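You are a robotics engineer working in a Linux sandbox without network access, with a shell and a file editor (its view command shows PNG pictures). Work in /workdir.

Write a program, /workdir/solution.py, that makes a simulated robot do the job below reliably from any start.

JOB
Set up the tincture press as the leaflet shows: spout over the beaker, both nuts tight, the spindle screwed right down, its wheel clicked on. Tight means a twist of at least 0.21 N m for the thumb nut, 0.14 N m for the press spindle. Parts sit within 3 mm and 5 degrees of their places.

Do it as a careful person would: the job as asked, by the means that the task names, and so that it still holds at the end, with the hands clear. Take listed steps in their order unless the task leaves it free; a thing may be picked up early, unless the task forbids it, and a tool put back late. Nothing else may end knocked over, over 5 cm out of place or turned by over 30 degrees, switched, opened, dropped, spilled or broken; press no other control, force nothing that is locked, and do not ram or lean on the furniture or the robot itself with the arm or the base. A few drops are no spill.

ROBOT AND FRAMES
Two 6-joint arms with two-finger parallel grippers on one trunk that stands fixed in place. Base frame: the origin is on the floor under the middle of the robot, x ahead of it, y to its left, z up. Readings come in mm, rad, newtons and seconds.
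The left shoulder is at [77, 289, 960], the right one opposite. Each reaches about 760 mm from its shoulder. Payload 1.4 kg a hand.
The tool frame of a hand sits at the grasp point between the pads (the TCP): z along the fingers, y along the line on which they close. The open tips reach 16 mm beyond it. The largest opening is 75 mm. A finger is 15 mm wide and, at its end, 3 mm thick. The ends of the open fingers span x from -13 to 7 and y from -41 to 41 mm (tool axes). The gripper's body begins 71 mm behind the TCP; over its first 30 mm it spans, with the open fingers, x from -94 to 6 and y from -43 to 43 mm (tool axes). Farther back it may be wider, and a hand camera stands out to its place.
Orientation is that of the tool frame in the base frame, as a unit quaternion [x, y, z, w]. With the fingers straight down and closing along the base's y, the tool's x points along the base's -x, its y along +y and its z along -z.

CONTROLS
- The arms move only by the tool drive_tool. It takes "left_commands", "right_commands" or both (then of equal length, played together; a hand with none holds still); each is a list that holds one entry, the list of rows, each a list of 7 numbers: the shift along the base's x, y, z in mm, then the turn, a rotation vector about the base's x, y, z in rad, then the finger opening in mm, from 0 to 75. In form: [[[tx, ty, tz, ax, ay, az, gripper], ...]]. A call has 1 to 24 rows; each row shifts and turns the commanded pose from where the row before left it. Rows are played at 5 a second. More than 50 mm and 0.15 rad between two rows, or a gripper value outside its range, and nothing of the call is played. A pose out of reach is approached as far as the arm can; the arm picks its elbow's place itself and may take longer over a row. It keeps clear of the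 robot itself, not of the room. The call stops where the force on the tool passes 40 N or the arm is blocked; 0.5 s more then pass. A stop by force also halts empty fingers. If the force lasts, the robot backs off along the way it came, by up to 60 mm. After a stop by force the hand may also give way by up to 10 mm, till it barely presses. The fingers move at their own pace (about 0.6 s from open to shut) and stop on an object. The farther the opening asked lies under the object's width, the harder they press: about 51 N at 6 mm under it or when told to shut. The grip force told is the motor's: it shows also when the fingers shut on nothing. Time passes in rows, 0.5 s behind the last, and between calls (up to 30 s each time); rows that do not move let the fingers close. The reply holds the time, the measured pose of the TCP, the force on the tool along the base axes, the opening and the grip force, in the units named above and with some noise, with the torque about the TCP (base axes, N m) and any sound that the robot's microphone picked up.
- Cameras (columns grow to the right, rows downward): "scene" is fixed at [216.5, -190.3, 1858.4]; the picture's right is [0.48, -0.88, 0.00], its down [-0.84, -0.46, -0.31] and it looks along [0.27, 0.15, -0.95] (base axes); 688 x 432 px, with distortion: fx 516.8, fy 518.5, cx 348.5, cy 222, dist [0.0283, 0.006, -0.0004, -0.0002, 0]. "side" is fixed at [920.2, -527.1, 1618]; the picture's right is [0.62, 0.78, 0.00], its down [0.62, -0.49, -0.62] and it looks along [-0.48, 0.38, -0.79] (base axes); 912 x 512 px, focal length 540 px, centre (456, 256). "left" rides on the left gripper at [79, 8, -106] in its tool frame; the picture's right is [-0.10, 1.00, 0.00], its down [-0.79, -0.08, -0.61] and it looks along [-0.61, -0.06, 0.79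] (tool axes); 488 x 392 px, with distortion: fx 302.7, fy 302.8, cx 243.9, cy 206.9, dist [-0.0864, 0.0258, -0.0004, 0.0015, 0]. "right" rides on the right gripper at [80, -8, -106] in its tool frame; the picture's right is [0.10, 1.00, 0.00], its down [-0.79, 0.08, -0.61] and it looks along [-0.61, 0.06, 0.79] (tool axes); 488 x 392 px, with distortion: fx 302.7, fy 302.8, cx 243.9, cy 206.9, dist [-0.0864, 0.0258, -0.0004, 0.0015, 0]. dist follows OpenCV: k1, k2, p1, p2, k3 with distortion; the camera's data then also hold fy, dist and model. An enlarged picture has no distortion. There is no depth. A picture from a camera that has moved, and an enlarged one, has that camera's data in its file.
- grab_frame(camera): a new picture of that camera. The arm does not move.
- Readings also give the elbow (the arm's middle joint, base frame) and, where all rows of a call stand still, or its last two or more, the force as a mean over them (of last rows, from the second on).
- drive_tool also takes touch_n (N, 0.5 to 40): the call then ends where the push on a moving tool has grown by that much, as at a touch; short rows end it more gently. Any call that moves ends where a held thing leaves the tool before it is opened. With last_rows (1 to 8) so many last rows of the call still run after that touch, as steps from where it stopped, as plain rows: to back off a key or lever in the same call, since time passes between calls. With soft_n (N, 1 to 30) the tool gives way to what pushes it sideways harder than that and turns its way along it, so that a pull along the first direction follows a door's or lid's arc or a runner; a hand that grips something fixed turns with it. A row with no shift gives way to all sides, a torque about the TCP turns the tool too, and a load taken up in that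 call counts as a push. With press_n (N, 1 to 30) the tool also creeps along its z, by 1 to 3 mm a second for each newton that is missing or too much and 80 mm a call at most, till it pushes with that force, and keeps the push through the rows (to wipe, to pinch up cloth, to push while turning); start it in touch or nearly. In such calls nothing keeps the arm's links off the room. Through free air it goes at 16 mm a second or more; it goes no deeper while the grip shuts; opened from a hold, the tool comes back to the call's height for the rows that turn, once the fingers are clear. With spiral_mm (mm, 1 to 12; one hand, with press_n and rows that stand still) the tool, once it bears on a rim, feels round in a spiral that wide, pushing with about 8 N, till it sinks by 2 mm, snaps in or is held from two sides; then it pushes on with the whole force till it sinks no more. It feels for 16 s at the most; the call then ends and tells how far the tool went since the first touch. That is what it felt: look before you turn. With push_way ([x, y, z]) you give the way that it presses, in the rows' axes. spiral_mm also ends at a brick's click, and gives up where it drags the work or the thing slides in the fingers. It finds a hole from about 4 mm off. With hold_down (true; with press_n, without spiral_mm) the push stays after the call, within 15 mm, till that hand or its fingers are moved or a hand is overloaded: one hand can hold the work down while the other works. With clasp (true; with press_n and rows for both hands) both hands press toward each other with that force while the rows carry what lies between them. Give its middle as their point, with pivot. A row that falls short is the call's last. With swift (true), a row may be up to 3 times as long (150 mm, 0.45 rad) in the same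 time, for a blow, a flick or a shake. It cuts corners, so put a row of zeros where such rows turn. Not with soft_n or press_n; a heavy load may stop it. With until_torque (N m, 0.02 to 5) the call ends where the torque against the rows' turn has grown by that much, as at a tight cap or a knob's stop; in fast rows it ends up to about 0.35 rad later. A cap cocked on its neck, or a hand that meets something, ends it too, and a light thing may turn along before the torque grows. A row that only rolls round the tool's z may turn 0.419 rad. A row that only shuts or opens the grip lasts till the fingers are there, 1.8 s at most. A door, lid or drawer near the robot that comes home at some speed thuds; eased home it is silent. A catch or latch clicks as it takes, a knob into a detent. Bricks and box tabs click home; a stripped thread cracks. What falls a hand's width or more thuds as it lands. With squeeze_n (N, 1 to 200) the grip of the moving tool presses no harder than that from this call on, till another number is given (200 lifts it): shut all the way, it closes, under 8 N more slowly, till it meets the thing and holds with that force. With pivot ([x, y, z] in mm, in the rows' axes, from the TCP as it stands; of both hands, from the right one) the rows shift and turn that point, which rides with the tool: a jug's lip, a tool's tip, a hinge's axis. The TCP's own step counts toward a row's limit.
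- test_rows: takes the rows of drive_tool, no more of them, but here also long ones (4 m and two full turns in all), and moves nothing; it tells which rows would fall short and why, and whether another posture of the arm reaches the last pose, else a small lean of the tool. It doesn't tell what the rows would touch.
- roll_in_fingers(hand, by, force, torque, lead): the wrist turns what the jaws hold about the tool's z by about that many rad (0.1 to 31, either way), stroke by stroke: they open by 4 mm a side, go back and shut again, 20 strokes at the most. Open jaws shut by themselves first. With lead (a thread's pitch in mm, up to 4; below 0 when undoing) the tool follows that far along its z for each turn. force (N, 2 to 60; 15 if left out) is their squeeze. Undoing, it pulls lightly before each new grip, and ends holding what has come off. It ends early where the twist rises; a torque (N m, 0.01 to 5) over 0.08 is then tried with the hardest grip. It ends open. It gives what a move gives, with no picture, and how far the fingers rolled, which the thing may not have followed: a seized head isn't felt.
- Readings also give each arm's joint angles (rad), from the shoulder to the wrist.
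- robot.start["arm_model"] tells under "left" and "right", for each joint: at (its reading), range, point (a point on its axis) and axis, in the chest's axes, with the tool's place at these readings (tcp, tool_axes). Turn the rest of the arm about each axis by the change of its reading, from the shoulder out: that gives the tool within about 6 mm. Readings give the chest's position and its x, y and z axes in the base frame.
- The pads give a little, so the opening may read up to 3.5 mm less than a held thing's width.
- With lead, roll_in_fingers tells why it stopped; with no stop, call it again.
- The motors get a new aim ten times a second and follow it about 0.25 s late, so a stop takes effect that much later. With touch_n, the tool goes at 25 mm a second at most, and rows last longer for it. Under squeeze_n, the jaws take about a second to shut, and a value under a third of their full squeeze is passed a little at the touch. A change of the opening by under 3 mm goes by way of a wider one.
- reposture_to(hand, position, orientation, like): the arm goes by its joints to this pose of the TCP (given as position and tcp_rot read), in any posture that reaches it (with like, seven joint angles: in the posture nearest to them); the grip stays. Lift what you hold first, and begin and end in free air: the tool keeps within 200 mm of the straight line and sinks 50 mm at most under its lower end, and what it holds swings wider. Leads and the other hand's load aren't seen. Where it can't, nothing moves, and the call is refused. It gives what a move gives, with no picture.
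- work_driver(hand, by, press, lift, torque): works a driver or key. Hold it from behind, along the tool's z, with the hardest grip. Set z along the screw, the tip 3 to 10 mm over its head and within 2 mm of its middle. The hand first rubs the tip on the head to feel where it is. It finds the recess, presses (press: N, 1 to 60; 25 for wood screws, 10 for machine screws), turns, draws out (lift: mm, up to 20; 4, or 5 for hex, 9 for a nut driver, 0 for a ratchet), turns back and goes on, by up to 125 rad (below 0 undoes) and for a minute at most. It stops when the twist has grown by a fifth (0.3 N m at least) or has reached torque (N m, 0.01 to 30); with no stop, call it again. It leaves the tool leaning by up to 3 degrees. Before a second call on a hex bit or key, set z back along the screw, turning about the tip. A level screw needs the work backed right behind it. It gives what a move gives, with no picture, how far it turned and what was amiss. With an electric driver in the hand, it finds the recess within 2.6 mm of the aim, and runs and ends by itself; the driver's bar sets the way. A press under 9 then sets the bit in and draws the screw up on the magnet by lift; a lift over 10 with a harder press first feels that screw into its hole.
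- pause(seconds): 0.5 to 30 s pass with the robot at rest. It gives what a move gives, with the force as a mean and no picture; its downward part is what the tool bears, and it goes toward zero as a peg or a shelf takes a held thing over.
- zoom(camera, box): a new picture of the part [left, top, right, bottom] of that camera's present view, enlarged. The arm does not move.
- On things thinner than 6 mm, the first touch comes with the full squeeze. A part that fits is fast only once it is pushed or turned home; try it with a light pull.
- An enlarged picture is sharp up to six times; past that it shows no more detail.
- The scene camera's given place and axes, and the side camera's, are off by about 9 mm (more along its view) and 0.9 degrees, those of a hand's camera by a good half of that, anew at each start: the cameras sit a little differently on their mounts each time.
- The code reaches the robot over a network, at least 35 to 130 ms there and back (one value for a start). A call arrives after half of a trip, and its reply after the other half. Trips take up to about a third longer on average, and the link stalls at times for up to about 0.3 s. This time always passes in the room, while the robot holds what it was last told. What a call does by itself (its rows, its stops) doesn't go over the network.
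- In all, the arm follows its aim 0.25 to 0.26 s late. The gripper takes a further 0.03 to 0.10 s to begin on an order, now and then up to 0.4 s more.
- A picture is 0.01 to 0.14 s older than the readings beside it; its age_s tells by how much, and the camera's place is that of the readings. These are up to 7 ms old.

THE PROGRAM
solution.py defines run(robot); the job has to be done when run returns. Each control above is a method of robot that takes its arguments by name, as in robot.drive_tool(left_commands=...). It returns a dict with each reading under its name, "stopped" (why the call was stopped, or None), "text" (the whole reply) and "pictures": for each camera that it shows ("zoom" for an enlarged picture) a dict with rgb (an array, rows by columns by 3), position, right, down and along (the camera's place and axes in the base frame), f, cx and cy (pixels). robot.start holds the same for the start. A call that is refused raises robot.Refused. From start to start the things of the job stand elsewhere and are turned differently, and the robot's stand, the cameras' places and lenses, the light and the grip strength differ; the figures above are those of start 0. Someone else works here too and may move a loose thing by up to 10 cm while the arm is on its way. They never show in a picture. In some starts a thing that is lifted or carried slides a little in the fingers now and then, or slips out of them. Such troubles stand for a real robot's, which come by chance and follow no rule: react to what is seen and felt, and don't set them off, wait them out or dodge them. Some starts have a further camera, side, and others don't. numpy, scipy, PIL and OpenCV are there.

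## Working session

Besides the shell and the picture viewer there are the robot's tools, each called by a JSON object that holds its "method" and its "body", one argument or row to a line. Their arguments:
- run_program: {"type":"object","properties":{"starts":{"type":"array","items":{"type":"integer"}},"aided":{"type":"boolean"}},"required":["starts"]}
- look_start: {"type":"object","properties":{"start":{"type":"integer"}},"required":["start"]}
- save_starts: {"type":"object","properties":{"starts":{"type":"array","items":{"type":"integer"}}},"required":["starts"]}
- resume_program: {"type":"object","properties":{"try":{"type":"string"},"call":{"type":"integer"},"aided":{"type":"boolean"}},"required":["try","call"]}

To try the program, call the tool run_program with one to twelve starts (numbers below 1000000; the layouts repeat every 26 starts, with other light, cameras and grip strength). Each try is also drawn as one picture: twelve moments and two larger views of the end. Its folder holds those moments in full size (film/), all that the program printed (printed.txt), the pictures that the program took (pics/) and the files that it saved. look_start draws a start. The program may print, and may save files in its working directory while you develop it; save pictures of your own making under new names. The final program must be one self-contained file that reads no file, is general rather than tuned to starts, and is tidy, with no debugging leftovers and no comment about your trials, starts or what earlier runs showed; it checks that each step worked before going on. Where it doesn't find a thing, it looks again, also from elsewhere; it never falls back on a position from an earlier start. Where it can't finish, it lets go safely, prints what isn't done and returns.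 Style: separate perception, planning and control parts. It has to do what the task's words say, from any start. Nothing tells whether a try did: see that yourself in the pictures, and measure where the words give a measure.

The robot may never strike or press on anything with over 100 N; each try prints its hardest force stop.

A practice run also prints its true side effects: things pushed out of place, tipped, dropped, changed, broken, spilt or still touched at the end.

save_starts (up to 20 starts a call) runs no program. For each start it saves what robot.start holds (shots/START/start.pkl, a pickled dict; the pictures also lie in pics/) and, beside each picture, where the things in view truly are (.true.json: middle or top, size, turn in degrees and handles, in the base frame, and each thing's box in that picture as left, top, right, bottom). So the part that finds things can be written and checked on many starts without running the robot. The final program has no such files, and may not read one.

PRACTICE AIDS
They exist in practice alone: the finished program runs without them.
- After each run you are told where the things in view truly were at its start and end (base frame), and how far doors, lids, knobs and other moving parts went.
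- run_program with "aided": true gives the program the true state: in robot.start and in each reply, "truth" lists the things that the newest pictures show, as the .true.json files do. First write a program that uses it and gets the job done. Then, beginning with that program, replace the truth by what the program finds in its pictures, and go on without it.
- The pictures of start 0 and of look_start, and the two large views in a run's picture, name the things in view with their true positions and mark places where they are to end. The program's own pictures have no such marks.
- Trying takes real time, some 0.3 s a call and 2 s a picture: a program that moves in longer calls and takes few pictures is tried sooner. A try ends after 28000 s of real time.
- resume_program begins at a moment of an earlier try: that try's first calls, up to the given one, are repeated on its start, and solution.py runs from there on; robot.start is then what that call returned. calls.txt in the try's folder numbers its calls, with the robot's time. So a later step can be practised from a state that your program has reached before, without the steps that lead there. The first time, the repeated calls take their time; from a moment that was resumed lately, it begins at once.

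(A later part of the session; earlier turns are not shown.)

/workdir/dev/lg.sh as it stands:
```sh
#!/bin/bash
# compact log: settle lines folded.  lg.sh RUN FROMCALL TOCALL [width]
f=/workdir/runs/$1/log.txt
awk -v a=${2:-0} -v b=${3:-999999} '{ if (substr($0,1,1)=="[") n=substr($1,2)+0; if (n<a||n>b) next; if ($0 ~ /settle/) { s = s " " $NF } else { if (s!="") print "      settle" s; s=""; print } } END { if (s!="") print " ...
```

```bash
cd /workdir; sed -n 238,315p runs/032_start31/log.txt | cut -c1-200; cat dev/judge.py
```

```text
[313 t594 r1509] DONE basket in the pan TRUE [428, -134, 848] [820, 876] y-140 t0 want [ 444.5 -130.4  848.1]
[313 t594 r1509] CHECKPOINT basket 313 cpu 226
[313 t594 r1509] take pouch left cost 2.28 tilt 45.00 open 65 back [ 0.  0. 45.]
[316 t602 r1520] inspect pouch 0.46 shift [ 1.5 -2.2  2.5] at [528.3 323.1 772.8] lean 0.44 TRUE [512, 317, 770] [748, 792] y2 t0 #89
[318 t604 r1524] between 0.57 [-0.5  4.6 -0.2 -0.4 -0.5  1.1]
[318 t604 r1524]    settle [-5.4 -3.2 -1.1  1.7  0.7  5. ] 4.25
[319 t605 r1525]    settle [-5.9 -1.2  1.8  1.6  0.9  4.6] 4.00
[320 t606 r1527]    settle [12.8 11.6 -6.1 -0.2  0.6  1.2] 1.15
[321 t608 r1529] width 46.80 47
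[323 t610 r1534] load 0.56 [ 11.8 -14.6  15.8   0.   -0.2  -0.4] w 46.80 #90
[323 t610 r1534] bring 9.25 0.00
[326 t616 r1546] load 0.59 [ 0.9 -8.7  1.5  0.1 -0.  -0.1] w 46.80 #91
[327 t616 r1550] press 0.28 drift [ -3.1 -14.7 -12.9  11.2  -6.5   1.1] ['#92', '#93']
[327 t616 r1550] CHECKPOINT setback 327 cpu 228
[327 t616 r1550] SETBACK the press is not as expected
[328 t618 r1553] pull 5.59 [ 1.4 -1.5 -0.3]
[329 t620 r1556] pull 1.50 [-5.7  2.8 -1.7]
[343 t632 r1599] check sleeve 0.73 [ 0. -0. -0.]
[343 t632 r1599] check sleeve 0.75 [ 1.3 -0.7 -2.6]
[343 t632 r1600] check ram 0.74 [ 0.  -0.1 -0.1]
[343 t632 r1600] check nut 0.70 [ 0. -0. -0.]
[343 t632 r1601] check nut 0.56 [-0.  0. -0.]
[343 t632 r1601] check spindle 0.67 [-0.  -0.1  0.1]
[343 t632 r1602] check wheel 0.49 [ 0.1 -0.   0. ]
[343 t632 r1603] check bar 0.63 [ 0.4 -1.5  0.6]
[343 t632 r1605] check press 0.63 [ 0.  -0.9  4.6  0.8 -1.3  0.1] #94
[344 t643 r1614] reset aim True [ 1.5 -0.   0.   0.   2.4 -0.1]
[348 t649 r1626] press 0.53 drift [-7.3  7.7 -0.9 -1.6  0.4  1.1] ['#95', '#96']
[348 t649 r1626] placed 0.27 [ 23.2 -17.2 779.5  -4.8  -0.2  73.2] TRUE [427, -134, 842] [820, 864] y-34 t0 #97
[348 t649 r1626] CHECKPOINT setback 348 cpu 238
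[348 t649 r1626] SETBACK the pouch does not sit right
[359 t656 r1657] check sleeve 0.72 [-0. -0. -0.]
[359 t656 r1658] check sleeve 0.75 [ 1.3 -0.7 -2.6]
[359 t656 r1658] check ram 0.74 [ 0.  -0.1 -0.1]
[359 t656 r1659] check nut 0.71 [ 0. -0. -0.]
[359 t656 r1660] check nut 0.56 [-0.   0.1 -0. ]
[359 t656 r1661] check spindle 0.67 [-0.  -0.1  0.1]
[359 t656 r1662] check wheel 0.49 [ 0.1 -0.   0.1]
[359 t656 r1665] check bar 0.63 [ 0.4 -1.5  0.7]
[359 t656 r1666] check press 0.63 [ 0.  -0.9  4.5  0.8 -1.3  0.1] #98
[359 t656 r1666] take pouch right cost 0.69 tilt -15.00 open 65 back [ 0.  0. 45.]
[362 t673 r1683] inspect pouch 0.06 shift [-0.5  2.9 -0.8] at [ 442.4 -122.7  914.4] lean 1.87 TRUE [427, -134, 842] [820, 864] y-34 t0 #99
[362 t673 r1683] CHECKPOINT setback 362 cpu 248
[362 t673 r1683] SETBACK the pouch is not where it was
[373 t680 r1710] check sleeve 0.73 [ 0. -0. -0.]
[373 t680 r1711] check sleeve 0.75 [ 1.3 -0.7 -2.6]
[373 t680 r1711] check ram 0.73 [ 0.  -0.1 -0.1]
[373 t680 r1712] check nut 0.70 [ 0. -0. -0.]
[373 t680 r1712] check nut 0.57 [-0.  0. -0.]
[373 t680 r1713] check spindle 0.67 [-0.  -0.1  0.1]
[373 t680 r1713] check wheel 0.49 [ 0.1 -0.   0.1]
[373 t680 r1714] check bar 0.63 [ 0.4 -1.5  0.7]
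[373 t680 r1716] check press 0.63 [ 0.  -0.9  4.5  0.8 -1.3  0.1] #100
[373 t680 r1729] missing ['pouch'] #101
[379 t680 r1764] camera side [ -2.   14.3  -0.1  -7.8 -16.8   6.8]
[379 t680 r1782] found pouch 0.23 [ 501.8 -659.6  768.1] 88.86 True
[381 t718 r1803] closer 0 [ 501.8 -659.6  768.1] 88.86 TRUE [427, -134, 842] [820, 864] y-34 t0 #102
[381 t718 r1803] missing ['pouch'] #103
[382 t720 r1804] reset aim True [ 1.   0.8  0.1 -0.6 -1.   1. ]
[384 t725 r1810] reset aim True [-1.6 -0.6  0.2  0.5 -0.2 -0.1]
[395 t731 r1845] missing ['pouch'] #104
[401 t731 r1879] missing ['pouch'] #105
[403 t763 r1896] reset aim True [-0.9  0.1 -0.1 -0.2 -1.3 -0.2]
[408 t768 r1908] missing ['pouch'] #106
[413 t772 r1923] missing ['pouch'] #107
[419 t785 r1946] missing ['pouch'] #108
[424 t791 r1961] missing ['pouch'] #109
[430 t804 r1981] missing ['pouch'] #110
[433 t816 r1992] reset aim True [ 0.4 -0.   0.   0.1 -1.3  0.1]
[439 t824 r2008] missing ['pouch'] #111
[445 t836 r2030] missing ['pouch'] #112
[451 t848 r2053] missing ['pouch'] #113
[457 t862 r2075] found pouch 0.25 [ 605.2 -622.4  764.1] 88.63 True
[459 t868 r2082] closer 0 [ 605.2 -622.4  764.1] 88.63 TRUE [427, -134, 842] [820, 864] y-34 t0 #114
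[459 t868 r2082] missing ['pouch'] #115
[459 t868 r2082] CHECKPOINT setback 459 cpu 337
[459 t868 r2082] SETBACK the pouch is not in sight
[469 t874 r2111] check sleeve 0.72 [ 0. -0. -0.]
# offsets of the parts from their places, by the last truth seen: judge.py 'runs/028*'
from ld import *
exec(open('/workdir/dev/hcommon.py').read().split('def from_truth')[0])
def offsets(truths):
    base=[t for t in truths if t['name']=='press base'][-1]; B=on_table(*base['centre'][:2],np.radians(base['yaw'])); out={}
    for t in truths:
        k=KIND.get(t['name'])
        if k in RESTS:
            p=shift(*t['centre'][:2],t['foot_top_z'][0])@spin('z',np.radians(t['yaw']))@shift(y=12.3*(k=='pan')); l=inverse(B)@p
            s=min((s for s in STEPS if s.kind==k),key=lambda s:norm(place(l)-place(s.seat))); d=place(l)-place(s.seat)
            if norm(d)<25: out[s.name]=(k,d,np.degrees(heading(l)),t['tilt'])
    return out
if __name__=='__main__':
  for r in sorted(glob.glob(sys.argv[1])):
    if not os.path.exists(r+'/pics.pkl'): continue
    T=[t for d in pics(r) for t in d['truth'] or []]
    if not T: continue
    o=offsets(T); print(r[5:],' '.join('%s %.1f%s'%(k[:4],norm(d[:2]),('/z%.0f'%d[2] if abs(d[2])>1.5 else '')+('/y%.0f'%y if k=='pan' else '')+('/t%d'%t if t>1 else '')) for k,d,y,t in (o[s.name] for s in STEPS if s.name in o)))
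```

```bash
cd /workdir; python3 dev/ld.py 032_start31 "91,92,93,95,96,97" 3 488; cat src/50_plan.py | head -330
```

```text
# ======================================================================================
# Planning: clearance, paths, grasps
# ======================================================================================

TRUNK = Thing('trunk', np.eye(4))
TRUNK_HULLS = [box_corners(*TRUNK.shape.boxes[0]), box_corners((-95, -35, 850), (-25, 35, 1520)),
               box_corners((-70, -75, 1440), (40, 75, 1520))]
FAR = 50.0


def clearance(things, centres, radii, floor_grace=0.0):
    """Least gap (FAR at most) between each set of balls and the things or the table."""
    radii = np.broadcast_to(radii, centres.shape[:-1])
    gaps = centres[..., 2] - radii - TABLE + floor_grace
    for thing in things:
        near = norm(centres - thing.middle, axis=-1) < thing.shape.radius + radii + FAR
        if near.any():
            gap = thing.shape.distance(apply(inverse(thing.pose), centres[near])) - radii[near]
            gaps[near] = np.minimum(gaps[near], gap + floor_grace * (thing.kind == 'board'))
    return np.minimum(gaps.min(-1), FAR)


def arm_clearance(model, q, things, opening, load=None, floor_grace=0.0):
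    """Clearance of the hand, the forearm and a load (a thing in tool axes) for an array of joint angles.

    The robot's own body is known exactly, so a small gap to it counts as a large one.
    """
    balls = hand_balls(opening)
    if load is not None:
        points = apply(load.pose, load.shape.creases(8.0)[0])
        balls = np.vstack([balls, np.c_[points, np.ones(len(points))]])
    centres, radii = model.balls(q)
    centres = np.concatenate([apply(model.tool(q), balls[:, :3]), centres], -2)
    return np.minimum(clearance(things, centres, np.r_[balls[:, 3], radii], floor_grace), 20 + 4 * model.body_gap(q))


JOINT_SWEEP = np.array([450.0, 450.0, 350.0, 250.0, 200.0, 110.0])


def sweep(a, b):
    """A measure of the way between two postures, roughly in mm."""
    return norm((a - b) * JOINT_SWEEP, axis=-1)


def via_postures(model, start, goal):
    """Postures over, between and behind two others, through which a path may lead."""
    vias = []
    for q in (start, (start + goal) / 2, goal):
        tool = model.tool(q)
        inward = (place(model.root) - place(tool)) * [1, 1, 0]
        for rise, pull in itertools.product((0, 30, 60, 110, 170, 240), (0, 50, 120)):
            vias.append(model.joints(shift(*(rise * UP + pull * inward / norm(inward))) @ tool))
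        for rise, back in itertools.product((0, 40), (40, 90)):
            vias.append(model.joints(shift(z=rise) @ tool @ shift(z=-back)))
        for posture in ((-0.2, 1.7, 1.3), (0.1, 1.2, 1.2), (-0.5, 1.6, 1.3), (-0.2, 1.3, 1.0)):
            vias.append(np.r_[q[0], posture, np.pi / 2, q[5]])
    vias = np.array(vias)
    return vias[model.room(vias) > 0.03]


def plan_path(model, start, goal, gap_of, margin):
    """Joint angles to pass on the way to goal, so that gap_of stays over margin, or failing that over less."""
    ends = np.array([start, goal])
    end_places, end_gaps = place(model.tool(ends)), gap_of(ends)
    nodes = np.vstack([ends, via_postures(model, start, goal)])
    lengths = sweep(nodes[:, None], nodes) + 30

    @cache
    def kept(first, last):
        """The margin that the straight way between two nodes keeps; near the two ends less is asked."""
        a, b = nodes[first], nodes[last]
        q = a + (b - a) * np.linspace(0, 1, 2 + int(sweep(a, b) / 14))[:, None]
        away = norm(place(model.tool(q))[:, None] - end_places, axis=-1)
        gaps = gap_of(q)
        for posture in model.barred[-4:]:
            if sweep(ends, posture).min() > 60:
                gaps = np.minimum(gaps, sweep(q, posture) / 2 - 10)
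        return gaps[gaps < (end_gaps - 2 + 0.2 * np.maximum(away - 15, 0)).min(1)].min(initial=FAR)

    if kept(0, 1) >= margin:
        return [goal]
    node_gaps = gap_of(nodes)
    for least in (margin, margin * 0.6, 8.0, 4.0):
        usable = {1, *np.flatnonzero(node_gaps >= min(least, end_gaps.min() + 3))}
        queue, done = [(0.0, 0.0, 0, ())], set()
        while queue:
            _, length, node, route = heapq.heappop(queue)
            if node in done or (route and kept(route[-1], node) < least):
                continue
            if node == 1:
                return list(nodes[[*route[1:], 1]])
            done.add(node)
            for other in usable - done:
                total = length + lengths[node, other]
                heapq.heappush(queue, (total + lengths[other, 1] * (other != 1), total, other, (*route, node)))
    raise Setback('there is no free way for the arm')


def view_postures(model, target, things, enough):
    """Free postures in which the hand's camera has a point in view; far ones only where near ones are not enough."""
    away, found = target - place(model.root), []
    for nearest, farthest, tilts in ((230, 380, (-0.2, 1.1)), (300, 480, (-0.5, 1.1)), (400, 600, (-0.7, 1.1))):
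        low, high = (-1.5, -0.5, tilts[0], nearest), (1.5, 0.5, tilts[1], farthest)
        yaw, roll, tilt, distance = np.random.default_rng(0).uniform(low, high, (3000, 4)).T
        tools = spin('z', np.arctan2(-away[1], -away[0]) + yaw) @ spin('x', roll) @ spin('y', np.pi + tilt)
        tools[:, :3, 3] = target - place(tools @ model.mount @ shift(0, -0.3 * distance, distance))
        q = model.joints(tools)
        q = q[model.room(q) > 0.12][:300]
        found += list(q[arm_clearance(model, q, things, 75) >= FAR - 5] if len(q) else q)
        if len(found) >= enough:
            break
    return np.array(found)


def plan_view(models, target, things):
    """(side, posture) for the steepest look at a point on the table from not too near; or None."""
    views = [(side, q) for side, model in models.items() for q in view_postures(model, target, things, 0)]

    def steepness(view):
        line = place(models[view[0]].tool(view[1]) @ models[view[0]].mount) - target
        return line[2] / norm(line) + norm(line) / 2000

    return max(views, key=steepness, default=None)


def plan_base_views(model, base, things, count):
    """Postures from which to look at the base, chosen so that they tell the most about the arm's errors."""
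    q = view_postures(model, place(base @ SIGHT_POINT), things, 60)
    if not len(q):
        return []
    load, slack = model.load(q), np.random.default_rng(0).choice([-1.0, 1.0], q.shape)
    seen = q, load, slack, inverse(model.tool(q + model.bias(load, slack)) @ model.mount) @ base
    columns = [sighting_errors(model.with_error(model.error + 0.01 * step), base, *seen) for step in FITTED]
    columns += [sighting_errors(model, base @ step, *seen) for step in (shift(x=0.25), shift(y=0.25), spin('z', 0.001))]
    jacobians = np.stack(columns, -1) * 100
    gains = np.swapaxes(jacobians, 1, 2) @ jacobians
    known, chosen = np.eye(len(columns)), []
    for _ in range(min(count, len(q))):
        chosen.append(np.linalg.slogdet(known + gains)[1].argmax())
        known += gains[chosen[-1]]
    return list(q[chosen])


class Grip:
    """A way to hold a part: the tool's poses in the part's frame (alike by symmetry), and the width held."""

    def __init__(self, tools, width, cost):
        self.tools, self.width, self.cost = tools, width, cost


def symmetries(kind):
    return yaws({'pan': 1, 'bar': 2, 'wheel': WHEEL_TIPS}.get(kind, 24))


def pinch(depth, tilt):
    """The tool over a frame whose y is the closing line, with the pads' middle at depth below it."""
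    return shift(z=-depth) @ spin('y', np.pi + tilt) @ shift(0.42 * depth - 2, 0, depth - FINGERTIP)


# For round parts: width, upper end of the zone to be held, and depth of the pads' middle below that.
ROUND_GRIPS = {'beaker': (44, 42, 8), 'strainer': (47, 23, 4), 'basket': (58, 56, 8), 'pouch': (47, 44, 7),
               'ram': (21.6, 34, 8), 'sleeve': (19.8, 54, 9), 'nut': (29.6, 16, 5.5), 'spindle': (27.4, 56.8, 5.5),
               'wheel': (55.6, 27.5, 10)}
TILTS = 0, 12, 24, 34, 45, -15, -30
FAR_TILTS = TILTS + (-45, -58)
ALL_TILTS = FAR_TILTS + (55, 65, -70) + tuple(sign * tilt for tilt in range(80, 181, 14) for sign in (1, -1))


@cache
def grips(kind, tilts=TILTS):
    """The ways to hold a part that the hand's shape allows, with the hand at these tilts (degrees) to it."""
    if kind in ROUND_GRIPS:
        width, top, depth = ROUND_GRIPS[kind]
        sites = [(shift(z=top), depth, width, 0.0)]
    elif kind == 'bar':
        sites = [(shift(z=BAR_TOP), 5.5, 30, 0.0), (shift(z=BAR_TOP), 3.5, 30, 5.0)]
    else:
        sites = [(shift(0, -56, 22.2) @ spin('z', turn), 6, 18.6, 0.0) for turn in (np.pi / 2, -np.pi / 2)]
        sites += [(spin('z', np.radians(where)) @ shift(0, 41.25, 23) @ spin('z', turn), 5, 1.5, 2.0)
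                  for where in (-105, -90, -75, -15, 0, 15, 75, 90, 105) for turn in (0, np.pi)]
    found = []
    for (site, depth, width, cost), tilt in itertools.product(sites, np.radians(tilts)):
        tool = site @ pinch(depth - 1.3 * (width < 5 and tilt < -0.3), tilt)
        balls = hand_balls(width + 10)
        if (SHAPES[kind].distance(apply(tool, balls[:, :3])) - balls[:, 3]).min() > 1:
            found.append(Grip(symmetries(kind) @ tool, width, cost))
    if kind == 'bar' and tilts != TILTS:
        found += [Grip(symmetries(kind) @ bush_pinch(turn, tilt), 26, 8.0)
                  for turn in np.radians((60, 90, 120)) for tilt in np.radians((-20, -35, -48))]
    return found


def bush_pinch(turn, tilt):
    """The tool with the front corners of its fingertips down on the bar, on either side of the bush."""
    return shift(z=BAR_TOP + 1) @ spin('z', turn) @ spin('y', np.pi + tilt) @ shift(-4.5, 0, 0.5 - FINGERTIP)


# With its elbow bent less than this, the arm is stiff and clumsy.
SUPPLE_ELBOW = 1.0


def stance_costs(model, tools, things, opening, backs, strict=True):
    """Cost of bringing the tool to each pose along a straight way (infinite where it can't be done).

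    backs holds the shift from each pose to the beginning of its way. A strict plan keeps some room
    in hand for what is measured later.
    """
    backs = np.broadcast_to(backs, tools[:, :3, 3].shape)
    q = model.joints(np.stack([shift(*(backs * part).T) @ tools for part in (0, 0.25, 0.55, 1)], 1))
    room = model.room(q).min(1)
    costs = np.full(len(tools), np.inf)
    ok = room > (0.05 if strict else 0.015)
    if ok.any():
        gap = arm_clearance(model, q[ok], things, opening, floor_grace=4.0).min(1)
        elbow, swing, roll = q[ok, 0][:, [2, 4, 5]].T
        posture = (25 * np.maximum(0.2 - room[ok], 0) + 8 * np.maximum(SUPPLE_ELBOW - elbow, 0)
                   + 0.3 * roll ** 2 + (swing - np.pi / 2) ** 2)
        costs[ok] = np.where(gap > (1.5 if strict else -1), posture + 30 / np.maximum(gap, 1), np.inf)
    return costs


class Pick:
    """A grasp on a part where it stands: the tool in the part's frame, the way back from it, the opening."""

    def __init__(self, grip, tool, back, opening, cost):
        self.grip, self.tool, self.back, self.opening, self.cost = grip, tool, back, opening, cost


def best_pick(model, part, grip, things, near=None):
    """The cheapest way to take the part with this grip, if possible turned like the tool pose near; or None."""
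    tools, best = part.pose @ grip.tools, None
    detours = 0.0 if near is None else 12 * norm(as_vector(inverse(near) @ tools)[:, :3], axis=1)
    upward, axial = np.tile(UP, (len(tools), 1)), -tools[:, :3, 2]
    for way, way_cost in ((upward, 0.0), (axial, 0.5)):
        backs = way * 45 / np.maximum(way[:, 2:], 0.6)
        for spare, spare_cost in ((18, 0.0), (9, 4.0)):
            opening = min(grip.width + spare, 75.0)
            costs = stance_costs(model, tools, things, opening, backs, near is None) + way_cost + spare_cost + detours
            k = costs.argmin()
            if costs[k] < (best.cost if best else np.inf):
                best = Pick(grip, grip.tools[k], backs[k], opening, costs[k])
            if best and best.cost < way_cost + 6:
                return best
    return best


RELEASE_SPARE = 9.0


def best_put(model, kind, tool_in_part, width, goal, rise, things, strict=True):
    """The cheapest of the part's like poses at goal, reached from rise mm above: (cost, pose)."""
    poses = goal @ symmetries(kind)
    costs = stance_costs(model, poses @ tool_in_part, things, min(width + RELEASE_SPARE, 75), rise * UP, strict)
    return costs.min(), poses[costs.argmin()]


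def best_stroke(model, tool_in_part, width, goal, rise, things, strict):
    """The longest clockwise turn that the hand can give a part at goal: (pose at its beginning, angle)."""
    step = 2 * np.pi / 48
    poses = goal @ spin('z', -step * np.arange(48))
    free = stance_costs(model, poses @ tool_in_part, things, min(width + RELEASE_SPARE, 75), rise * UP, strict) < np.inf
    free &= model.joints(poses @ tool_in_part)[:, 2] > SUPPLE_ELBOW - (0.1 if strict else 0.3)
    lengths = [np.argmin(np.r_[np.roll(free, -first), False]) for first in range(48)]
    first, length = int(np.argmax(lengths)), max(lengths) - 1
    spare = max(0, length - 24) // 2
    return poses[(first + spare) % 48], max(0, min(length, 24)) * step


class Step:
    """One part's place on the base, and how it gets there.

    entry: how far above its seat the part meets what it goes into; release: how far above its seat
    it is let go; torque and pitch: what makes it tight and its thread, if it is screwed.
    """

    def __init__(self, name, kind, seat, entry, release=0.0, torque=0.0, pitch=0.0):
        self.name, self.kind, self.seat = name, kind, shift(*seat)
        self.entry, self.release, self.torque, self.pitch = entry, release, torque, pitch


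STEPS = [Step('beaker in its ring', 'beaker', (0, RING_Y, BEAKER_SEAT), 3.5),
         Step('strainer on the beaker', 'strainer', (0, RING_Y, 41.5), 14.2),
         Step('pan on the pedestal', 'pan', (0, POST_Y, PAN_SEAT), 5),
         Step('basket in the pan', 'basket', (0, POST_Y, 80), 7.2),
         Step('pouch in the basket', 'pouch', (0, POST_Y, 80), 56, release=35),
         Step('ram on the pouch', 'ram', (0, POST_Y, 124), 12),
         Step('first sleeve on its post', 'sleeve', (POST_X, POST_Y, SHOULDER), POST_TOP - SHOULDER),
         Step('second sleeve on its post', 'sleeve', (-POST_X, POST_Y, SHOULDER), POST_TOP - SHOULDER),
         Step('bar on the posts', 'bar', (0, POST_Y, BAR_SEAT), POST_TOP - BAR_SEAT),
         Step('first nut tight', 'nut', (POST_X, POST_Y, BAR_SEAT + BAR_TOP), 11.4, torque=0.21, pitch=1.5),
         Step('second nut tight', 'nut', (-POST_X, POST_Y, BAR_SEAT + BAR_TOP), 11.4, torque=0.21, pitch=1.5),
         Step('spindle screwed down', 'spindle', (0, POST_Y, 158), 24.8, torque=0.14, pitch=4.0),
         Step('wheel clicked on', 'wheel', (0, POST_Y, 214.8), 10.2)]
HOVER = 12.0


def put_at(model, step, seat, tool_in_part, width, things, strict=True):
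    """How the hand can do a step with this hold on the part: (cost, pose of the seated part, stroke's angle)."""
    goal, rise = shift(z=step.release) @ seat, step.entry - step.release + HOVER
    if step.torque:
        pose, stroke = best_stroke(model, tool_in_part, width, goal, rise, things, True)
        if stroke < 1.5 and not strict:
            pose, stroke = best_stroke(model, tool_in_part, width, goal, rise, things, False)
        return (20 / stroke if stroke > (1.2 if strict else 0.8) else np.inf), pose, stroke
    cost, pose = best_put(model, step.kind, tool_in_part, width, goal, rise, things, strict)
    return cost, shift(z=-step.release) @ pose, 0.0


def finishing_grips(models, step, seat, things):
    """(cost, side, grip) for each way in which an arm can do a step."""
    found = []
    for (side, model), grip in itertools.product(models.items(), grips(step.kind)):
        cost = put_at(model, step, seat, grip.tools[0], grip.width, things)[0]
        if cost < np.inf:
            found.append((cost + grip.cost + tilt_cost(grip.tools[0]), side, grip))
    return cheapest_first(found)


def cheapest_first(entries):
    return sorted(entries, key=lambda entry: entry[0])


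def cheapest_pick(models, part, choices, things):
    """Of the choices (cost, side, grip), the one that is cheapest with its pick: (cost, side, pick) or None."""
    best = None
    for cost, side, grip in choices:
        if best and cost + 0.6 >= best[0]:
            break
        pick = best_pick(models[side], part, grip, things)
        if pick and (best is None or cost + pick.cost < best[0]):
```

View /tmp/m.png

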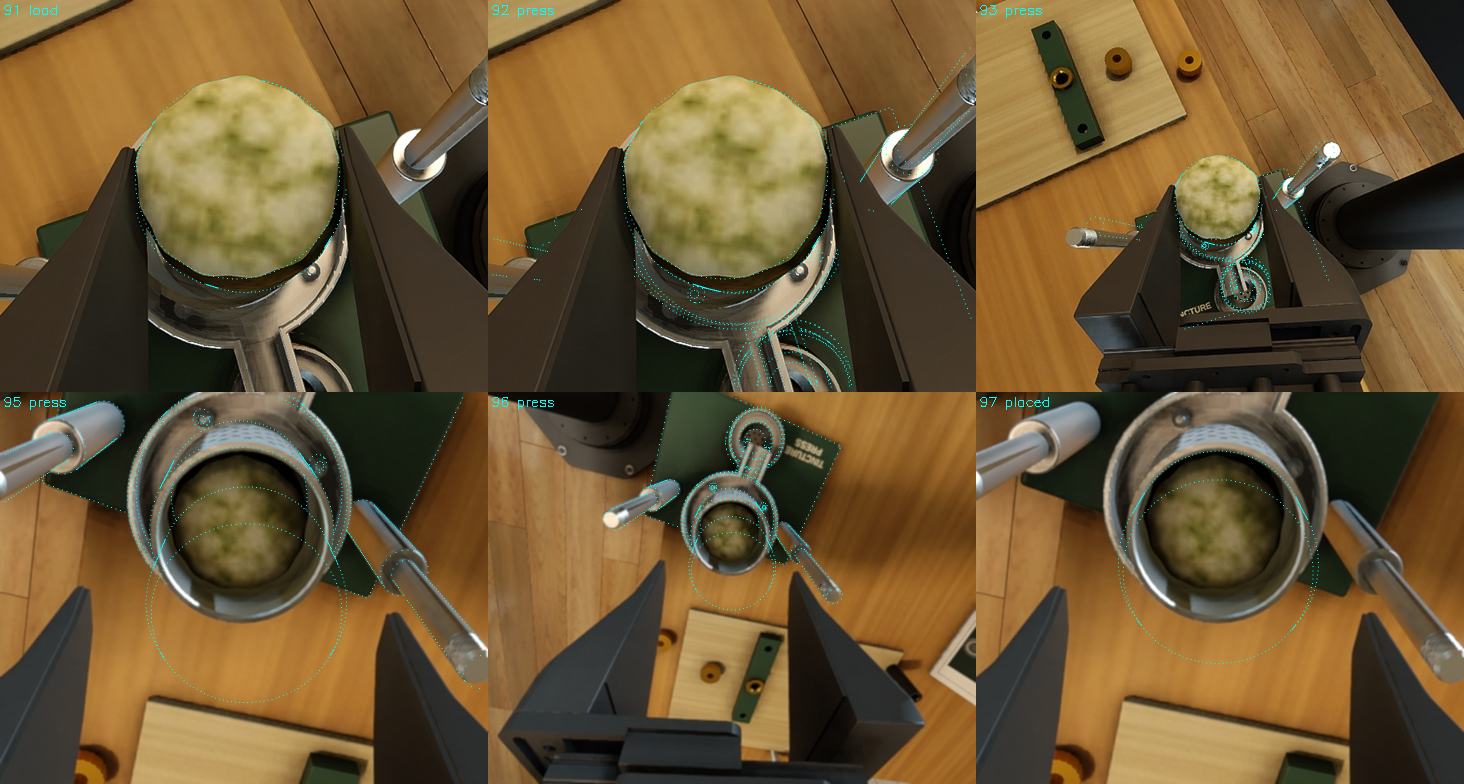

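```bash
cd /workdir; for s in 27 36 37 39 40 41; do echo == $s; grep "SETBACK\|TROUBLE\|STOP\|HEMMED\|TEXT" runs/032_start$s/log.txt | grep -v "torque\|heard" | cut -c1-170; tail -1 runs/032_start$s/printed.txt; done; grep -h " placed" runs/032*/log.txt | awk '{print $5}' | sort -n | head -30 | tr '\n' ' '
```

```text
== 27
[264 t428 r1294] TEXT the right tool went since the first touch: [-0.5, -1.4, -73.0]
[317 t506 r1520] TEXT the right tool went since the first touch: [-0.2, -0.1, -2.2]
[371 t560 r1738] SETBACK the nut does not go in
[483 t819 r2372] STOP drive_tool stopped in row 11 (left hand): the held thing left the tool; the commanded pose is now the measured one
[483 t819 r2372] TROUBLE stopped in row 11 (left hand): the held thing left the tool; the commanded pose is now the measured one
743 1314 3480
== 36
[199 t452 r1451] STOP drive_tool stopped in row 3 (left hand): the held thing left the tool; the commanded pose is now the measured one
[200 t453 r1452] SETBACK the strainer has slipped out of the fingers
[358 t791 r2172] TEXT left hand out of reach, approached as far as the arm can: row 3 (row 3: the arm would meet the robot's body; short by 6.0 mm and 0.0 rad)
[358 t791 r2172] TROUBLE left hand out of reach, approached as far as the arm can: row 3 (row 3: the arm would meet the robot's body; short by 6.0 mm and 0.0 rad)
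[359 t792 r2173] SETBACK the left arm was stopped: out of reach
[770 t1520 r3671] SETBACK the nut is not in sight
771 1525 3675
== 37
836 1568 3668
== 39
[681 t1311 r2853] TEXT the right tool went since the first touch: [-1.5, -2.8, -1.1]
[693 t1330 r2906] STOP drive_tool stopped in row 12 (right hand): it sank and bears again, or is held from two sides; the commanded pose is now the measured one
[882 t1690 r3730] TEXT the left tool went since the first touch: [0.9, 0.3, -0.1]
[893 t1716 r3816] TEXT the left tool went since the first touch: [0.2, 0.1, -2.1]
1111 2158 4899
== 40
[305 t470 r1437] TEXT the right tool went since the first touch: [0.7, -0.5, -0.3]
[316 t496 r1512] TEXT the right tool went since the first touch: [0.8, -0.1, -0.6]
[330 t523 r1596] STOP drive_tool stopped in row 12 (right hand): it sank and bears again, or is held from two sides; the commanded pose is now the measured one
[399 t634 r1899] TEXT the right tool went since the first touch: [0.0, -0.3, -1.4]
[644 t1152 r3196] TEXT the right tool went since the first touch: [0.0, 0.1, -1.2]
750 1347 3610
== 41
[292 t474 r1448] TEXT the right tool went since the first touch: [-1.6, -3.6, -65.6]
[586 t1040 r2782] STOP reposture_to stopped (right hand): the held thing left the tool; the commanded pose is now the measured one
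[621 t1098 r2929] TEXT the right tool went since the first touch: [-0.1, -0.2, -1.9]
724 1279 3349
0.27 0.47 0.48 0.49 0.49 0.50 0.51 0.51 0.51 0.52 0.52 0.53 0.53 0.55 0.55 0.55 0.56 0.56 0.57 0.57 0.57 0.57 0.58 0.58 0.58 0.58 0.59 0.59 0.59 0.59 
```

```bash
cd /workdir; sed -n 330,572p src/50_plan.py
```

```text
        if pick and (best is None or cost + pick.cost < best[0]):
            best = cost + pick.cost, side, pick
    return best


FOOTPRINTS = {'bar': [(x, 0, 21) for x in range(-66, 67, 22)], 'pan': [(0, 0, 42), (0, -54, 16)]}


def free_places(part, things):
    """Level places on and between the boards with room for the part, as poses, and the gap round each."""
    usual = part.shape.spread if upright(part) else part.shape.radius
    circles = np.array(FOOTPRINTS.get(part.kind, [(0, 0, usual)]), float)
    turns = yaws(1 if part.shape.symmetric else 12, 2 * np.pi / len(symmetries(part.kind)))
    frame = workplace(things)
    poses = (shift(*grid(frame, (-420, -150), (420, 250), 15).T)[:, None] @ turns).reshape(-1, 4, 4)
    centres, radii = apply(poses, circles * [1, 1, 0]), circles[:, 2]
    level = (abs(apply(inverse(frame), centres)[..., :2] - [0, 50]) + radii[:, None] < [440, 210]).all((1, 2))
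    for board in (thing for thing in things if thing.kind == 'board'):
        inside = ([125, 160] - abs(apply(inverse(board.pose), centres)[..., :2])).min(-1)
        poses[inside[:, 0] > 0, 2, 3] = BOARD_TOP
        level &= (inside > 0.7 * radii + 6).all(1) | (inside < -radii - 12).all(1)
    poses, centres = poses[level], centres[level]
    others = [thing for thing in things if thing.kind != 'board']
    gaps = np.min([clearance(others, centres + height * UP, radii, 1e3) for height in (12, 40)], 0)
    return poses[gaps > 14], gaps[gaps > 14]


def possible_picks(models, part, tilts, things):
    """(cost, side, pick) for each way in which an arm can take the part where it is."""
    picks = [(side, best_pick(model, part, grip, things))
             for side, model in models.items() for grip in grips(part.kind, tilts)]
    return cheapest_first((pick.cost + pick.grip.cost + tilt_cost(part.pose @ pick.tool), side, pick)
                          for side, pick in picks if pick)


def tilt_cost(tool):
    return 3 * (np.pi - lean(tool)) ** 2 + (tool[..., 2, 0] < -0.01)


def handy_places(models, sides, part, things, allowed=None):
    """(cost, pose) for places to set a part down within easy reach of these arms: the best first, each unlike."""
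    poses, gaps = free_places(part, things)
    spots = place(poses)
    costs = 100 / gaps + norm(spots - part.middle, axis=1) / 400
    for side in sides:
        costs += (np.maximum(abs(norm((spots - place(models[side].root))[:, :2], axis=1) - 380) - 60, 0) / 60) ** 2
    if allowed and len(spots):
        costs[~allowed(spots)] = np.inf
    while costs.min(initial=np.inf) < np.inf:
        k = costs.argmin()
        yield costs[k], poses[k]
        costs[(norm(spots - spots[k], axis=1) < 50) & (abs(wrap(heading(poses) - heading(poses[k]))) < 0.1)] = np.inf


class Transfer:
    """Taking a part that has the pose start with a pick, and setting it down in the pose end."""

    def __init__(self, cost, side, pick, start, end):
        self.cost, self.side, self.pick, self.start, self.end = cost, side, pick, start, end


def transfers(models, part, picks, sides, things, allowed=None):
    """Ways to set the part down upright where it is handy for these arms, the likeliest first."""
    tries = 20 if part.shape.symmetric else 120
    for _, (price, pose) in zip(range(tries), handy_places(models, sides, part, things, allowed)):
        cost, side, pick = cheapest_first(
            (cost + best_put(models[side], part.kind, pick.tool, pick.grip.width, pose, 20, things)[0], side, pick)
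            for cost, side, pick in picks)[0]
        if cost < np.inf:
            yield Transfer(cost + price, side, pick, part.pose, pose)


def plan_regrasp(models, part, finishers, things, allowed=None, hops=2):
    """The first of up to so many transfers after which a finishing grip can take the part; or None."""
    picks, ways, stages = possible_picks(models, part, FAR_TILTS, things), [], []
    for picker, finisher in itertools.product(models, models):
        own = [entry for entry in picks if entry[1] == picker]
        if own and any(entry[1] == finisher for entry in finishers):
            enough = len(ways) + (2 if part.shape.symmetric else 6)
            for way in transfers(models, part, own, (picker, finisher), things, allowed):
                second = cheapest_pick(models, Thing(part.kind, way.end), finishers, things)
                (ways if second else stages).append(way)
                way.cost += second[0] if second else 0
                if len(ways) == enough:
                    break
    if not ways and hops > 1:
        stages = sorted(stages, key=lambda way: way.cost)[:12]
        return next((way for way in stages if plan_regrasp(models, Thing(part.kind, way.end), finishers, things,
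                                                           allowed, hops - 1)), None)
    return min(ways, key=lambda way: way.cost, default=None)


def turning_transfers(models, part, picks, angle, things):
    """Ways to set a part down so that it leans by angle, the cheapest first."""
    ways = []
    poses = resting_poses(part.kind, angle, yaws(24))
    poses = np.concatenate([poses, poses @ spin('z', np.pi)])
    for side, model in models.items():
        for _, (price, spot) in zip(range(3), handy_places(models, [side], part, things)):
            for cost, _, pick in (entry for entry in picks if entry[1] == side):
                tools = spot @ poses @ pick.grip.tools[0]
                costs = stance_costs(model, tools, things, min(pick.grip.width + RELEASE_SPARE, 75), 20 * UP)
                costs += cost + price + tilt_cost(tools)
                ways += [Transfer(costs[k], side, pick, part.pose, spot @ poses[k])
                         for k in np.flatnonzero(costs < np.inf)]
    return sorted(ways, key=lambda way: way.cost)


def plan_righting(models, part, things, hops=2):
    """A transfer after which a fallen part is more upright, or lies so that it can be made so; or None.

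    A squat part may be let go still leaning a little: it falls flat by itself.
    """
    variants = [part, reversed_part(part)] if part.kind in REVERSIBLE else [part]
    picks = [possible_picks(models, variant, ALL_TILTS, things) for variant in variants]
    present = lean(levelled(part))
    leeways = (0, 10, 20) if part.shape.height < 1.5 * part.shape.spread else (0,)

    def ways_to(angle):
        return sorted((way for variant, own in zip(variants, picks)
                       for way in turning_transfers(models, variant, own, angle, things)), key=lambda way: way.cost)

    for target, leeway in itertools.product(np.radians(RESTS[part.kind]), np.radians(leeways)):
        if target < present - 0.1 and (ways := ways_to(target + leeway)):
            return ways[0]
    tried = []
    for way in ways_to(present) if hops > 1 else ():
        if len(tried) < 14 and all(norm(as_vector(inverse(pose) @ way.end) / ([0.6] * 3 + [90] * 3)) > 1
                                   for pose in tried):
            tried.append(way.end)
            if plan_righting(models, Thing(part.kind, way.end), things, hops - 1):
                return way
    return None


# ======================================================================================
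# Planning: a better place for the base
# ======================================================================================

# Points of the base, and how far from a shoulder they may be for the hand to work there at ease.
WORK_POINTS = np.array([(POST_X, POST_Y, 0), (-POST_X, POST_Y, 0), (0, POST_Y, 0), (0, RING_Y, 0)])
EASY_REACH = np.array([435, 435, 405, 480])
PLATE_OUTLINE = np.array([(x, y, 6) for x in np.linspace(-88, 88, 9) for y in np.linspace(-69, 69, 7)
                          if abs(x) == 88 or abs(y) == 69])
TRAILING_LENGTH, NEAREST_TO_EDGE = 190.0, -200.0
POST_GRIP_HEIGHT, POST_OPENING = 82.0, 45.0


def awkwardness(models, base):
    """How far outside easy reach the work on a base with this pose lies."""
    points = apply(base, WORK_POINTS)
    radii = np.array([norm((points - place(model.root))[..., :2], axis=-1) for model in models.values()])
    return (((np.maximum(radii - EASY_REACH, 0) + np.maximum(270 - radii, 0)) / 30) ** 2).min(0).sum(-1)


def trail(base, post, way, length=TRAILING_LENGTH, count=8):
    """The base's poses while one of its posts is pulled along a straight way: it swings in behind that post."""
    poses = [base]
    for _ in range(count):
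        point = place(poses[-1], post)
        lead = (point - place(poses[-1])) * [1, 1, 0]
        turn = np.cross(lead / norm(lead), way / count) / length
        poses.append(shift(*way / count) @ turned_about(point, turn) @ poses[-1])
    return np.array(poses)


def plate_gaps(poses, thing):
    """The gap between a thing and the base's plate in each of the poses."""
    if thing.shape.radius > 150:
        points = apply(inverse(thing.pose) @ poses, PLATE_OUTLINE).reshape(-1, 3)
        return thing.shape.distance(points).reshape(len(poses), -1).min(1)
    beyond = abs(apply(inverse(poses) @ thing.pose, thing.shape.skin[::4])[..., :2]) - [88, 69]
    return norm(np.maximum(beyond, 0), axis=-1).min(1)


def clear_of_plate(poses, margin, spots):
    beyond = abs(apply(inverse(poses), spots)[..., :2]) - [88, 69]
    return norm(np.maximum(beyond, 0), axis=-1).min(0) > margin


class Pull:
    """A way to drag the base: the tool's pose at a post, its shift, poses that the base may take, parts in its way."""

    def __init__(self, side, tool, post, way, poses, blockers):
        self.side, self.tool, self.post, self.way, self.poses, self.blockers = side, tool, post, way, poses, blockers
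        self.back = -55 * tool[:3, 2] + 10 * UP
        self.end = poses[8] #DBG


def post_holds(models, base, post, way, things):
    """(cost, side, tool) of the best hold on a post for a pull, or None."""
    tools = np.concatenate([shift(*place(base.pose, post) + POST_GRIP_HEIGHT * UP) @ yaws(24)
                            @ spin('y', np.pi + tilt) @ shift(2, 0, -6) for tilt in np.radians((50, 62, -50, -62))])
    holds = []
    for side, model in models.items():
        costs = stance_costs(model, tools, things + [base], POST_OPENING, 10 * UP - 55 * tools[:, :3, 2])
        for share, lead in ((0.5, -way / 2), (1.0, 25 * way / norm(way))):
            usable = np.flatnonzero(costs < np.inf)
            dragged = shift(*way * share) @ tools[usable]
            bases = [Thing('base', trail(base.pose, post, way * share, length)[-1]) for length in (120, 400)]
            if len(usable):
                gaps = arm_clearance(model, model.joints(dragged), bases, POST_OPENING + 20, floor_grace=FAR)
                costs[usable] += np.where(gaps > 8, stance_costs(model, dragged, things, POST_OPENING, lead), np.inf)
        outward = (place(base.pose, post) - place(model.root)) * [1, 1, 0]
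        pushing = 8 * (1 + outward @ way / norm(outward) / norm(way))
        holds.append((costs.min() + pushing, side, tools[costs.argmin()]))
    best = cheapest_first(holds)[0]
    return best if best[0] < np.inf else None


def plan_pull(models, base, things, parts, failed, lengths=(135, 1000)):
    """The best pull that makes the base less awkward and is unlike the failed ones, or None; parts may be in its way.

    If possible, there is also room for the base to swing in faster or more slowly, as by these trailing lengths.
    """
    fixed = [thing for thing in things if thing not in parts and thing is not base]
    to_workplace, present, pulls = inverse(workplace(things)), awkwardness(models, base.pose), []
    for post, distance, turn in itertools.product(WORK_POINTS[:2], range(40, 221, 20), yaws(24)):
        way = distance * turn[:3, 0]
        poses = trail(base.pose, post, way)
        cost = awkwardness(models, poses[-1])
        if cost > 0.7 * present or any(post @ pull.post > 0 and turn[:3, 0] @ pull.way > 0.8 * norm(pull.way)
                                       for pull in failed):
            continue
        poses = np.concatenate([poses, *(trail(base.pose, post, way, length, 4)[1:] for length in lengths)])
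        if apply(to_workplace @ poses, PLATE_OUTLINE)[..., 1].min() < NEAREST_TO_EDGE:
            continue
        gaps = np.array([plate_gaps(poses, thing) for thing in fixed if thing.kind in ('board', 'leaflet')])
        if (gaps.min(1) > np.minimum(14, gaps[:, 0] - 2)).all():
            blockers = [part for part in parts if (gap := plate_gaps(poses, part)).min() < min(20, gap[0] - 2)]
            pulls.append((cost + distance / 100 + 1.5 * len(blockers), post, way, poses, blockers))
    best = None
    for attempt, (cost, post, way, poses, blockers) in enumerate(cheapest_first(pulls)):
        if attempt > 60 or (best and cost > best[0] - 1):
            break
        hold = post_holds(models, base, post, way, [thing for thing in things if thing not in (base, *blockers)])
        if hold and (best is None or cost + hold[0] / 4 < best[0]):
            best = cost + hold[0] / 4, Pull(hold[1], hold[2], post, way, poses, blockers)
    if best is None and lengths and present > 2.5:
        return plan_pull(models, base, things, parts, failed, ())
```

```bash
cd /workdir; dev/lg.sh 032_start27 322 400 170 | grep -v "settle\|check " ; echo; dev/lg.sh 032_start27 476 492 170 | grep -v "settle\|check "; echo;  dev/lg.sh 032_start41 578 592 170 | grep -v "settle\|check "
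```

```text
[322 t509] load 0.62 [14.3 -2.2 -3.6 -0.5 0.1 1.] w 28.50 #128
[323 t509] press 0.60 drift [1.3 -0.8 -4.6 -0.8 0.9 1.6] ['#129', '#130']
[330 t518] hover [0.1 -7.1 -71.1 1.9 1.3 7.2]
[332 t519] load 0.58 [6.3 -25.3 -1.4 0.2 0. 0.7] w 28.50 #131
[333 t519] press 0.59 drift [3.8 1.9 -5.9 -1.5 -0.4 1.5] ['#132', '#133']
[340 t528] hover [4.7 -12.1 -62.8 2.6 3.1 7.3]
[342 t529] load 0.55 [5.5 -17.5 -1.2 0.6 0. 0.2] w 28.50 #134
[343 t529] press 0.58 drift [3.7 4.7 -6.9 -1.9 -0.8 1.7] ['#135', '#136']
[350 t538] hover [-2.7 -11.4 -20. 2.2 2.8 7.3]
[352 t540] load 0.56 [3.9 -18.9 -0.8 0.6 -0. 0.2] w 28.50 #137
[353 t540] press 0.59 drift [-0.7 4.6 -6.2 -1.7 0. 1.7] ['#138', '#139']
[360 t548] hover [-1.9 -14.6 -129. 3. 2.3 7.1]
[362 t550] load 0.60 [6.4 -19.3 -1.2 0.7 0. 0.1] w 28.50 #140
[363 t550] press 0.56 drift [2.8 5.4 -1.6 -1.2 0. 1.6] ['#141', '#142']
[370 t560] hover [13. -13. -5.4 1. 1.5 7.8]
[371 t560] CHECKPOINT setback 371 cpu 217
[371 t560] SETBACK the nut does not go in
[372 t562] pull -0.16 [-7. -6.2 -8.3]
[387 t582] reset aim True [-1. 1. -0.9 0.2 -0.7 0.2]
[391 t589] press 0.56 drift [3.9 -1.1 -0.4 0.4 0.5 0.4] ['#144', '#145']
[391 t589] placed 0.59 [7.6 7.4 779.3 -0.6 0.6 9.7] TRUE [352, -19, 935] [927, 943] y36 t0 #146
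[393 t591] seen 0.58 [-4.2 2.3 -0. 0. 0.2 9.9] height 9.67 TRUE [352, -19, 935] [927, 943] y36 t0 #147
[396 t600] stroke True [-1.8 1.9 -9.8 0.5 0. 1.5] [-7.3 6.2 0.2] Mz 0.08 lag6 -16.4 29.30
[399 t605] seen 0.57 [-6.2 5.2 0.1 -0.3 0.1 9.] height 9.05 TRUE [352, -19, 934] [926, 942] y-136 t0 #148

[477 t807] stroke True [8.8 -17.9 -13. 0.9 0.6 1.] [-5.7 4.3 -0.4] Mz 0.09 lag6 -7.1 28.70
[480 t811] seen 0.59 [-5. 4.9 0. -0.1 -0. 0.9] height -0.57 TRUE [352, -19, 926] [918, 934] y29 t0 #162
[483 t819] STOP drive_tool stopped in row 11 (left hand): the held thing left the tool; the commanded pose is now the measured one
[483 t819] TROUBLE stopped in row 11 (left hand): the held thing left the tool; the commanded pose is now the measured one
[484 t820] reset aim True [2. 0.1 -0.4 -0.5 7. 2.]
[484 t820] stroke False [-508.8 -65. -1623.5 -0.5 18. -6.1] [1.4 -2.4 0.6] Mz 0.01 lag6 -2.0 0.10
[487 t823] seen 0.60 [-6.9 5.2 0. -0. -0.2 0.7] height -0.17 TRUE [352, -19, 926] [918, 934] y29 t0 #163

[578 t1023] stroke True [4.4 1. -16. -0.6 -0.8 1.3] [4.8 3.7 2.] Mz 0.07 lag6 23.4 29.30
[581 t1027] seen 0.53 [6.7 -2.5 -0.3 0. -0.2 0.5] height 0.64 TRUE [316, -43, 926] [918, 934] y-79 t0 #191
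[585 t1039] STOP drive_tool stopped in row 19 (right hand): the torque grew by the amount asked; the commanded pose is now the measured one
[585 t1039] TROUBLE stopped in row 19 (right hand): the torque grew by the amount asked; the commanded pose is now the measured one
[586 t1040] STOP reposture_to stopped (right hand): the held thing left the tool; the commanded pose is now the measured one
[586 t1040] reset aim False [0.1 -0.4 -2.8 -13.5 21. -0.1]
[586 t1040] stroke False [-27.3 -62.8 -572.2 -15.6 9.5 0.8] [4. 1.9 0.] Mz 0.01 lag6 0.1 10.70
[589 t1043] seen 0.53 [0.6 3.3 0.1 -0. -0.1 0.9] height -0.07 TRUE [316, -43, 926] [918, 934] y-114 t0 #192
```

```bash
cd /workdir; grep "found\|closer\|missing" runs/032_start36/log.txt | tail -n +13 | cut -c1-150 | head -70
```

```text
[20 t10 r555] missing ['basket', 'nut'] #0
[75 t139 r816] found nut 0.24 [444.9  51.  748.1] 0.45 True
[79 t179 r862] closer 0 [444.9  51.  748.1] 0.45 TRUE [438, 53, 754] [736, 773] y-55 t90 #16
[79 t179 r862] missing ['basket', 'nut'] #17
[87 t192 r928] found nut 0.26 [442.8  47.4 754.6] 89.75 True
[90 t231 r974] closer 0 [442.8  47.4 754.6] 89.75 TRUE [438, 53, 754] [736, 773] y-55 t90 #18
[90 t231 r974] missing ['basket', 'nut'] #19
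[102 t244 r1031] found nut 0.23 [444.8  51.1 748.1] 0.43 False
[102 t244 r1031] missing ['basket', 'nut'] #20
[108 t244 r1092] found nut 0.25 [440.4  51.1 755. ] 90.25 False
[108 t244 r1092] missing ['basket', 'nut'] #21
[115 t301 r1139] found basket 0.47 [  0.1 502.4 773.3] 12.54 True
[115 t301 r1139] missing ['nut'] #22
[121 t317 r1168] missing ['nut'] #23
[127 t333 r1198] missing ['nut'] #24
[132 t345 r1219] missing ['nut'] #25
[137 t350 r1243] missing ['nut'] #26
[142 t363 r1263] missing ['nut'] #27
[147 t369 r1283] missing ['nut'] #28
[152 t379 r1302] missing ['nut'] #29
[157 t386 r1315] missing ['nut'] #30
[162 t392 r1337] missing ['nut'] #31
[167 t404 r1360] missing ['nut'] #32
[211 t457 r1488] found strainer 0.55 [307.6 546.3 751.4] 0.87 True
[211 t457 r1499] found nut 0.25 [445.1  51.1 748.1] 0.43 True
[214 t492 r1537] closer 0 [445.1  51.1 748.1] 0.43 TRUE [438, 53, 754] [736, 773] y-55 t90 #46
[214 t492 r1537] missing ['nut'] #47
[222 t504 r1584] found nut 0.28 [440.2  52.3 754.8] 89.36 True
[225 t535 r1620] closer 0 [440.2  52.3 754.8] 89.36 TRUE [438, 53, 754] [736, 773] y-55 t90 #48
[225 t535 r1620] missing ['nut'] #49
[237 t549 r1677] found nut 0.25 [444.9  51.1 748.1] 0.43 False
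[237 t549 r1677] missing ['nut'] #50
[243 t549 r1746] found nut 0.28 [440.2  52.2 754.8] 89.54 False
[243 t549 r1746] missing ['nut'] #51
[250 t609 r1787] missing ['nut'] #52
[256 t620 r1812] missing ['nut'] #53
[262 t636 r1846] missing ['nut'] #54
[267 t649 r1869] missing ['nut'] #55
[272 t656 r1890] missing ['nut'] #56
[277 t667 r1908] missing ['nut'] #57
[282 t673 r1927] found nut 0.22 [442.6  53.2 754.9] 89.98 False
[282 t673 r1927] missing ['nut'] #58
[287 t684 r1947] missing ['nut'] #59
[292 t690 r1959] missing ['nut'] #60
[297 t697 r1983] missing ['nut'] #61
[302 t710 r2009] missing ['nut'] #62
[370 t795 r2222] found nut 0.23 [444.8  51.1 748.1] 0.46 True
[373 t835 r2261] closer 0 [444.8  51.1 748.1] 0.46 TRUE [438, 53, 754] [736, 773] y-55 t90 #93
[373 t835 r2261] missing ['nut'] #94
[381 t848 r2307] found nut 0.24 [441.3  49.5 754.8] 90.70 True
[384 t881 r2340] closer 0 [441.3  49.5 754.8] 90.70 TRUE [438, 53, 754] [736, 773] y-55 t90 #95
[384 t881 r2340] missing ['nut'] #96
[396 t894 r2392] found nut 0.25 [445.   51.  748.1] 0.46 False
[396 t894 r2392] missing ['nut'] #97
[402 t894 r2446] found nut 0.24 [441.2  49.4 754.8] 90.84 False
[402 t894 r2446] missing ['nut'] #98
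[409 t954 r2481] missing ['nut'] #99
[415 t964 r2501] missing ['nut'] #100
[421 t979 r2522] missing ['nut'] #101
[426 t986 r2539] missing ['nut'] #102
[431 t994 r2562] missing ['nut'] #103
[436 t1007 r2579] missing ['nut'] #104
[441 t1013 r2595] found nut 0.22 [442.7  53.8 754.9] 89.91 False
[441 t1013 r2595] missing ['nut'] #105
[446 t1022 r2609] missing ['nut'] #106
[451 t1026 r2619] missing ['nut'] #107
[456 t1032 r2636] missing ['nut'] #108
[461 t1044 r2655] missing ['nut'] #109
```

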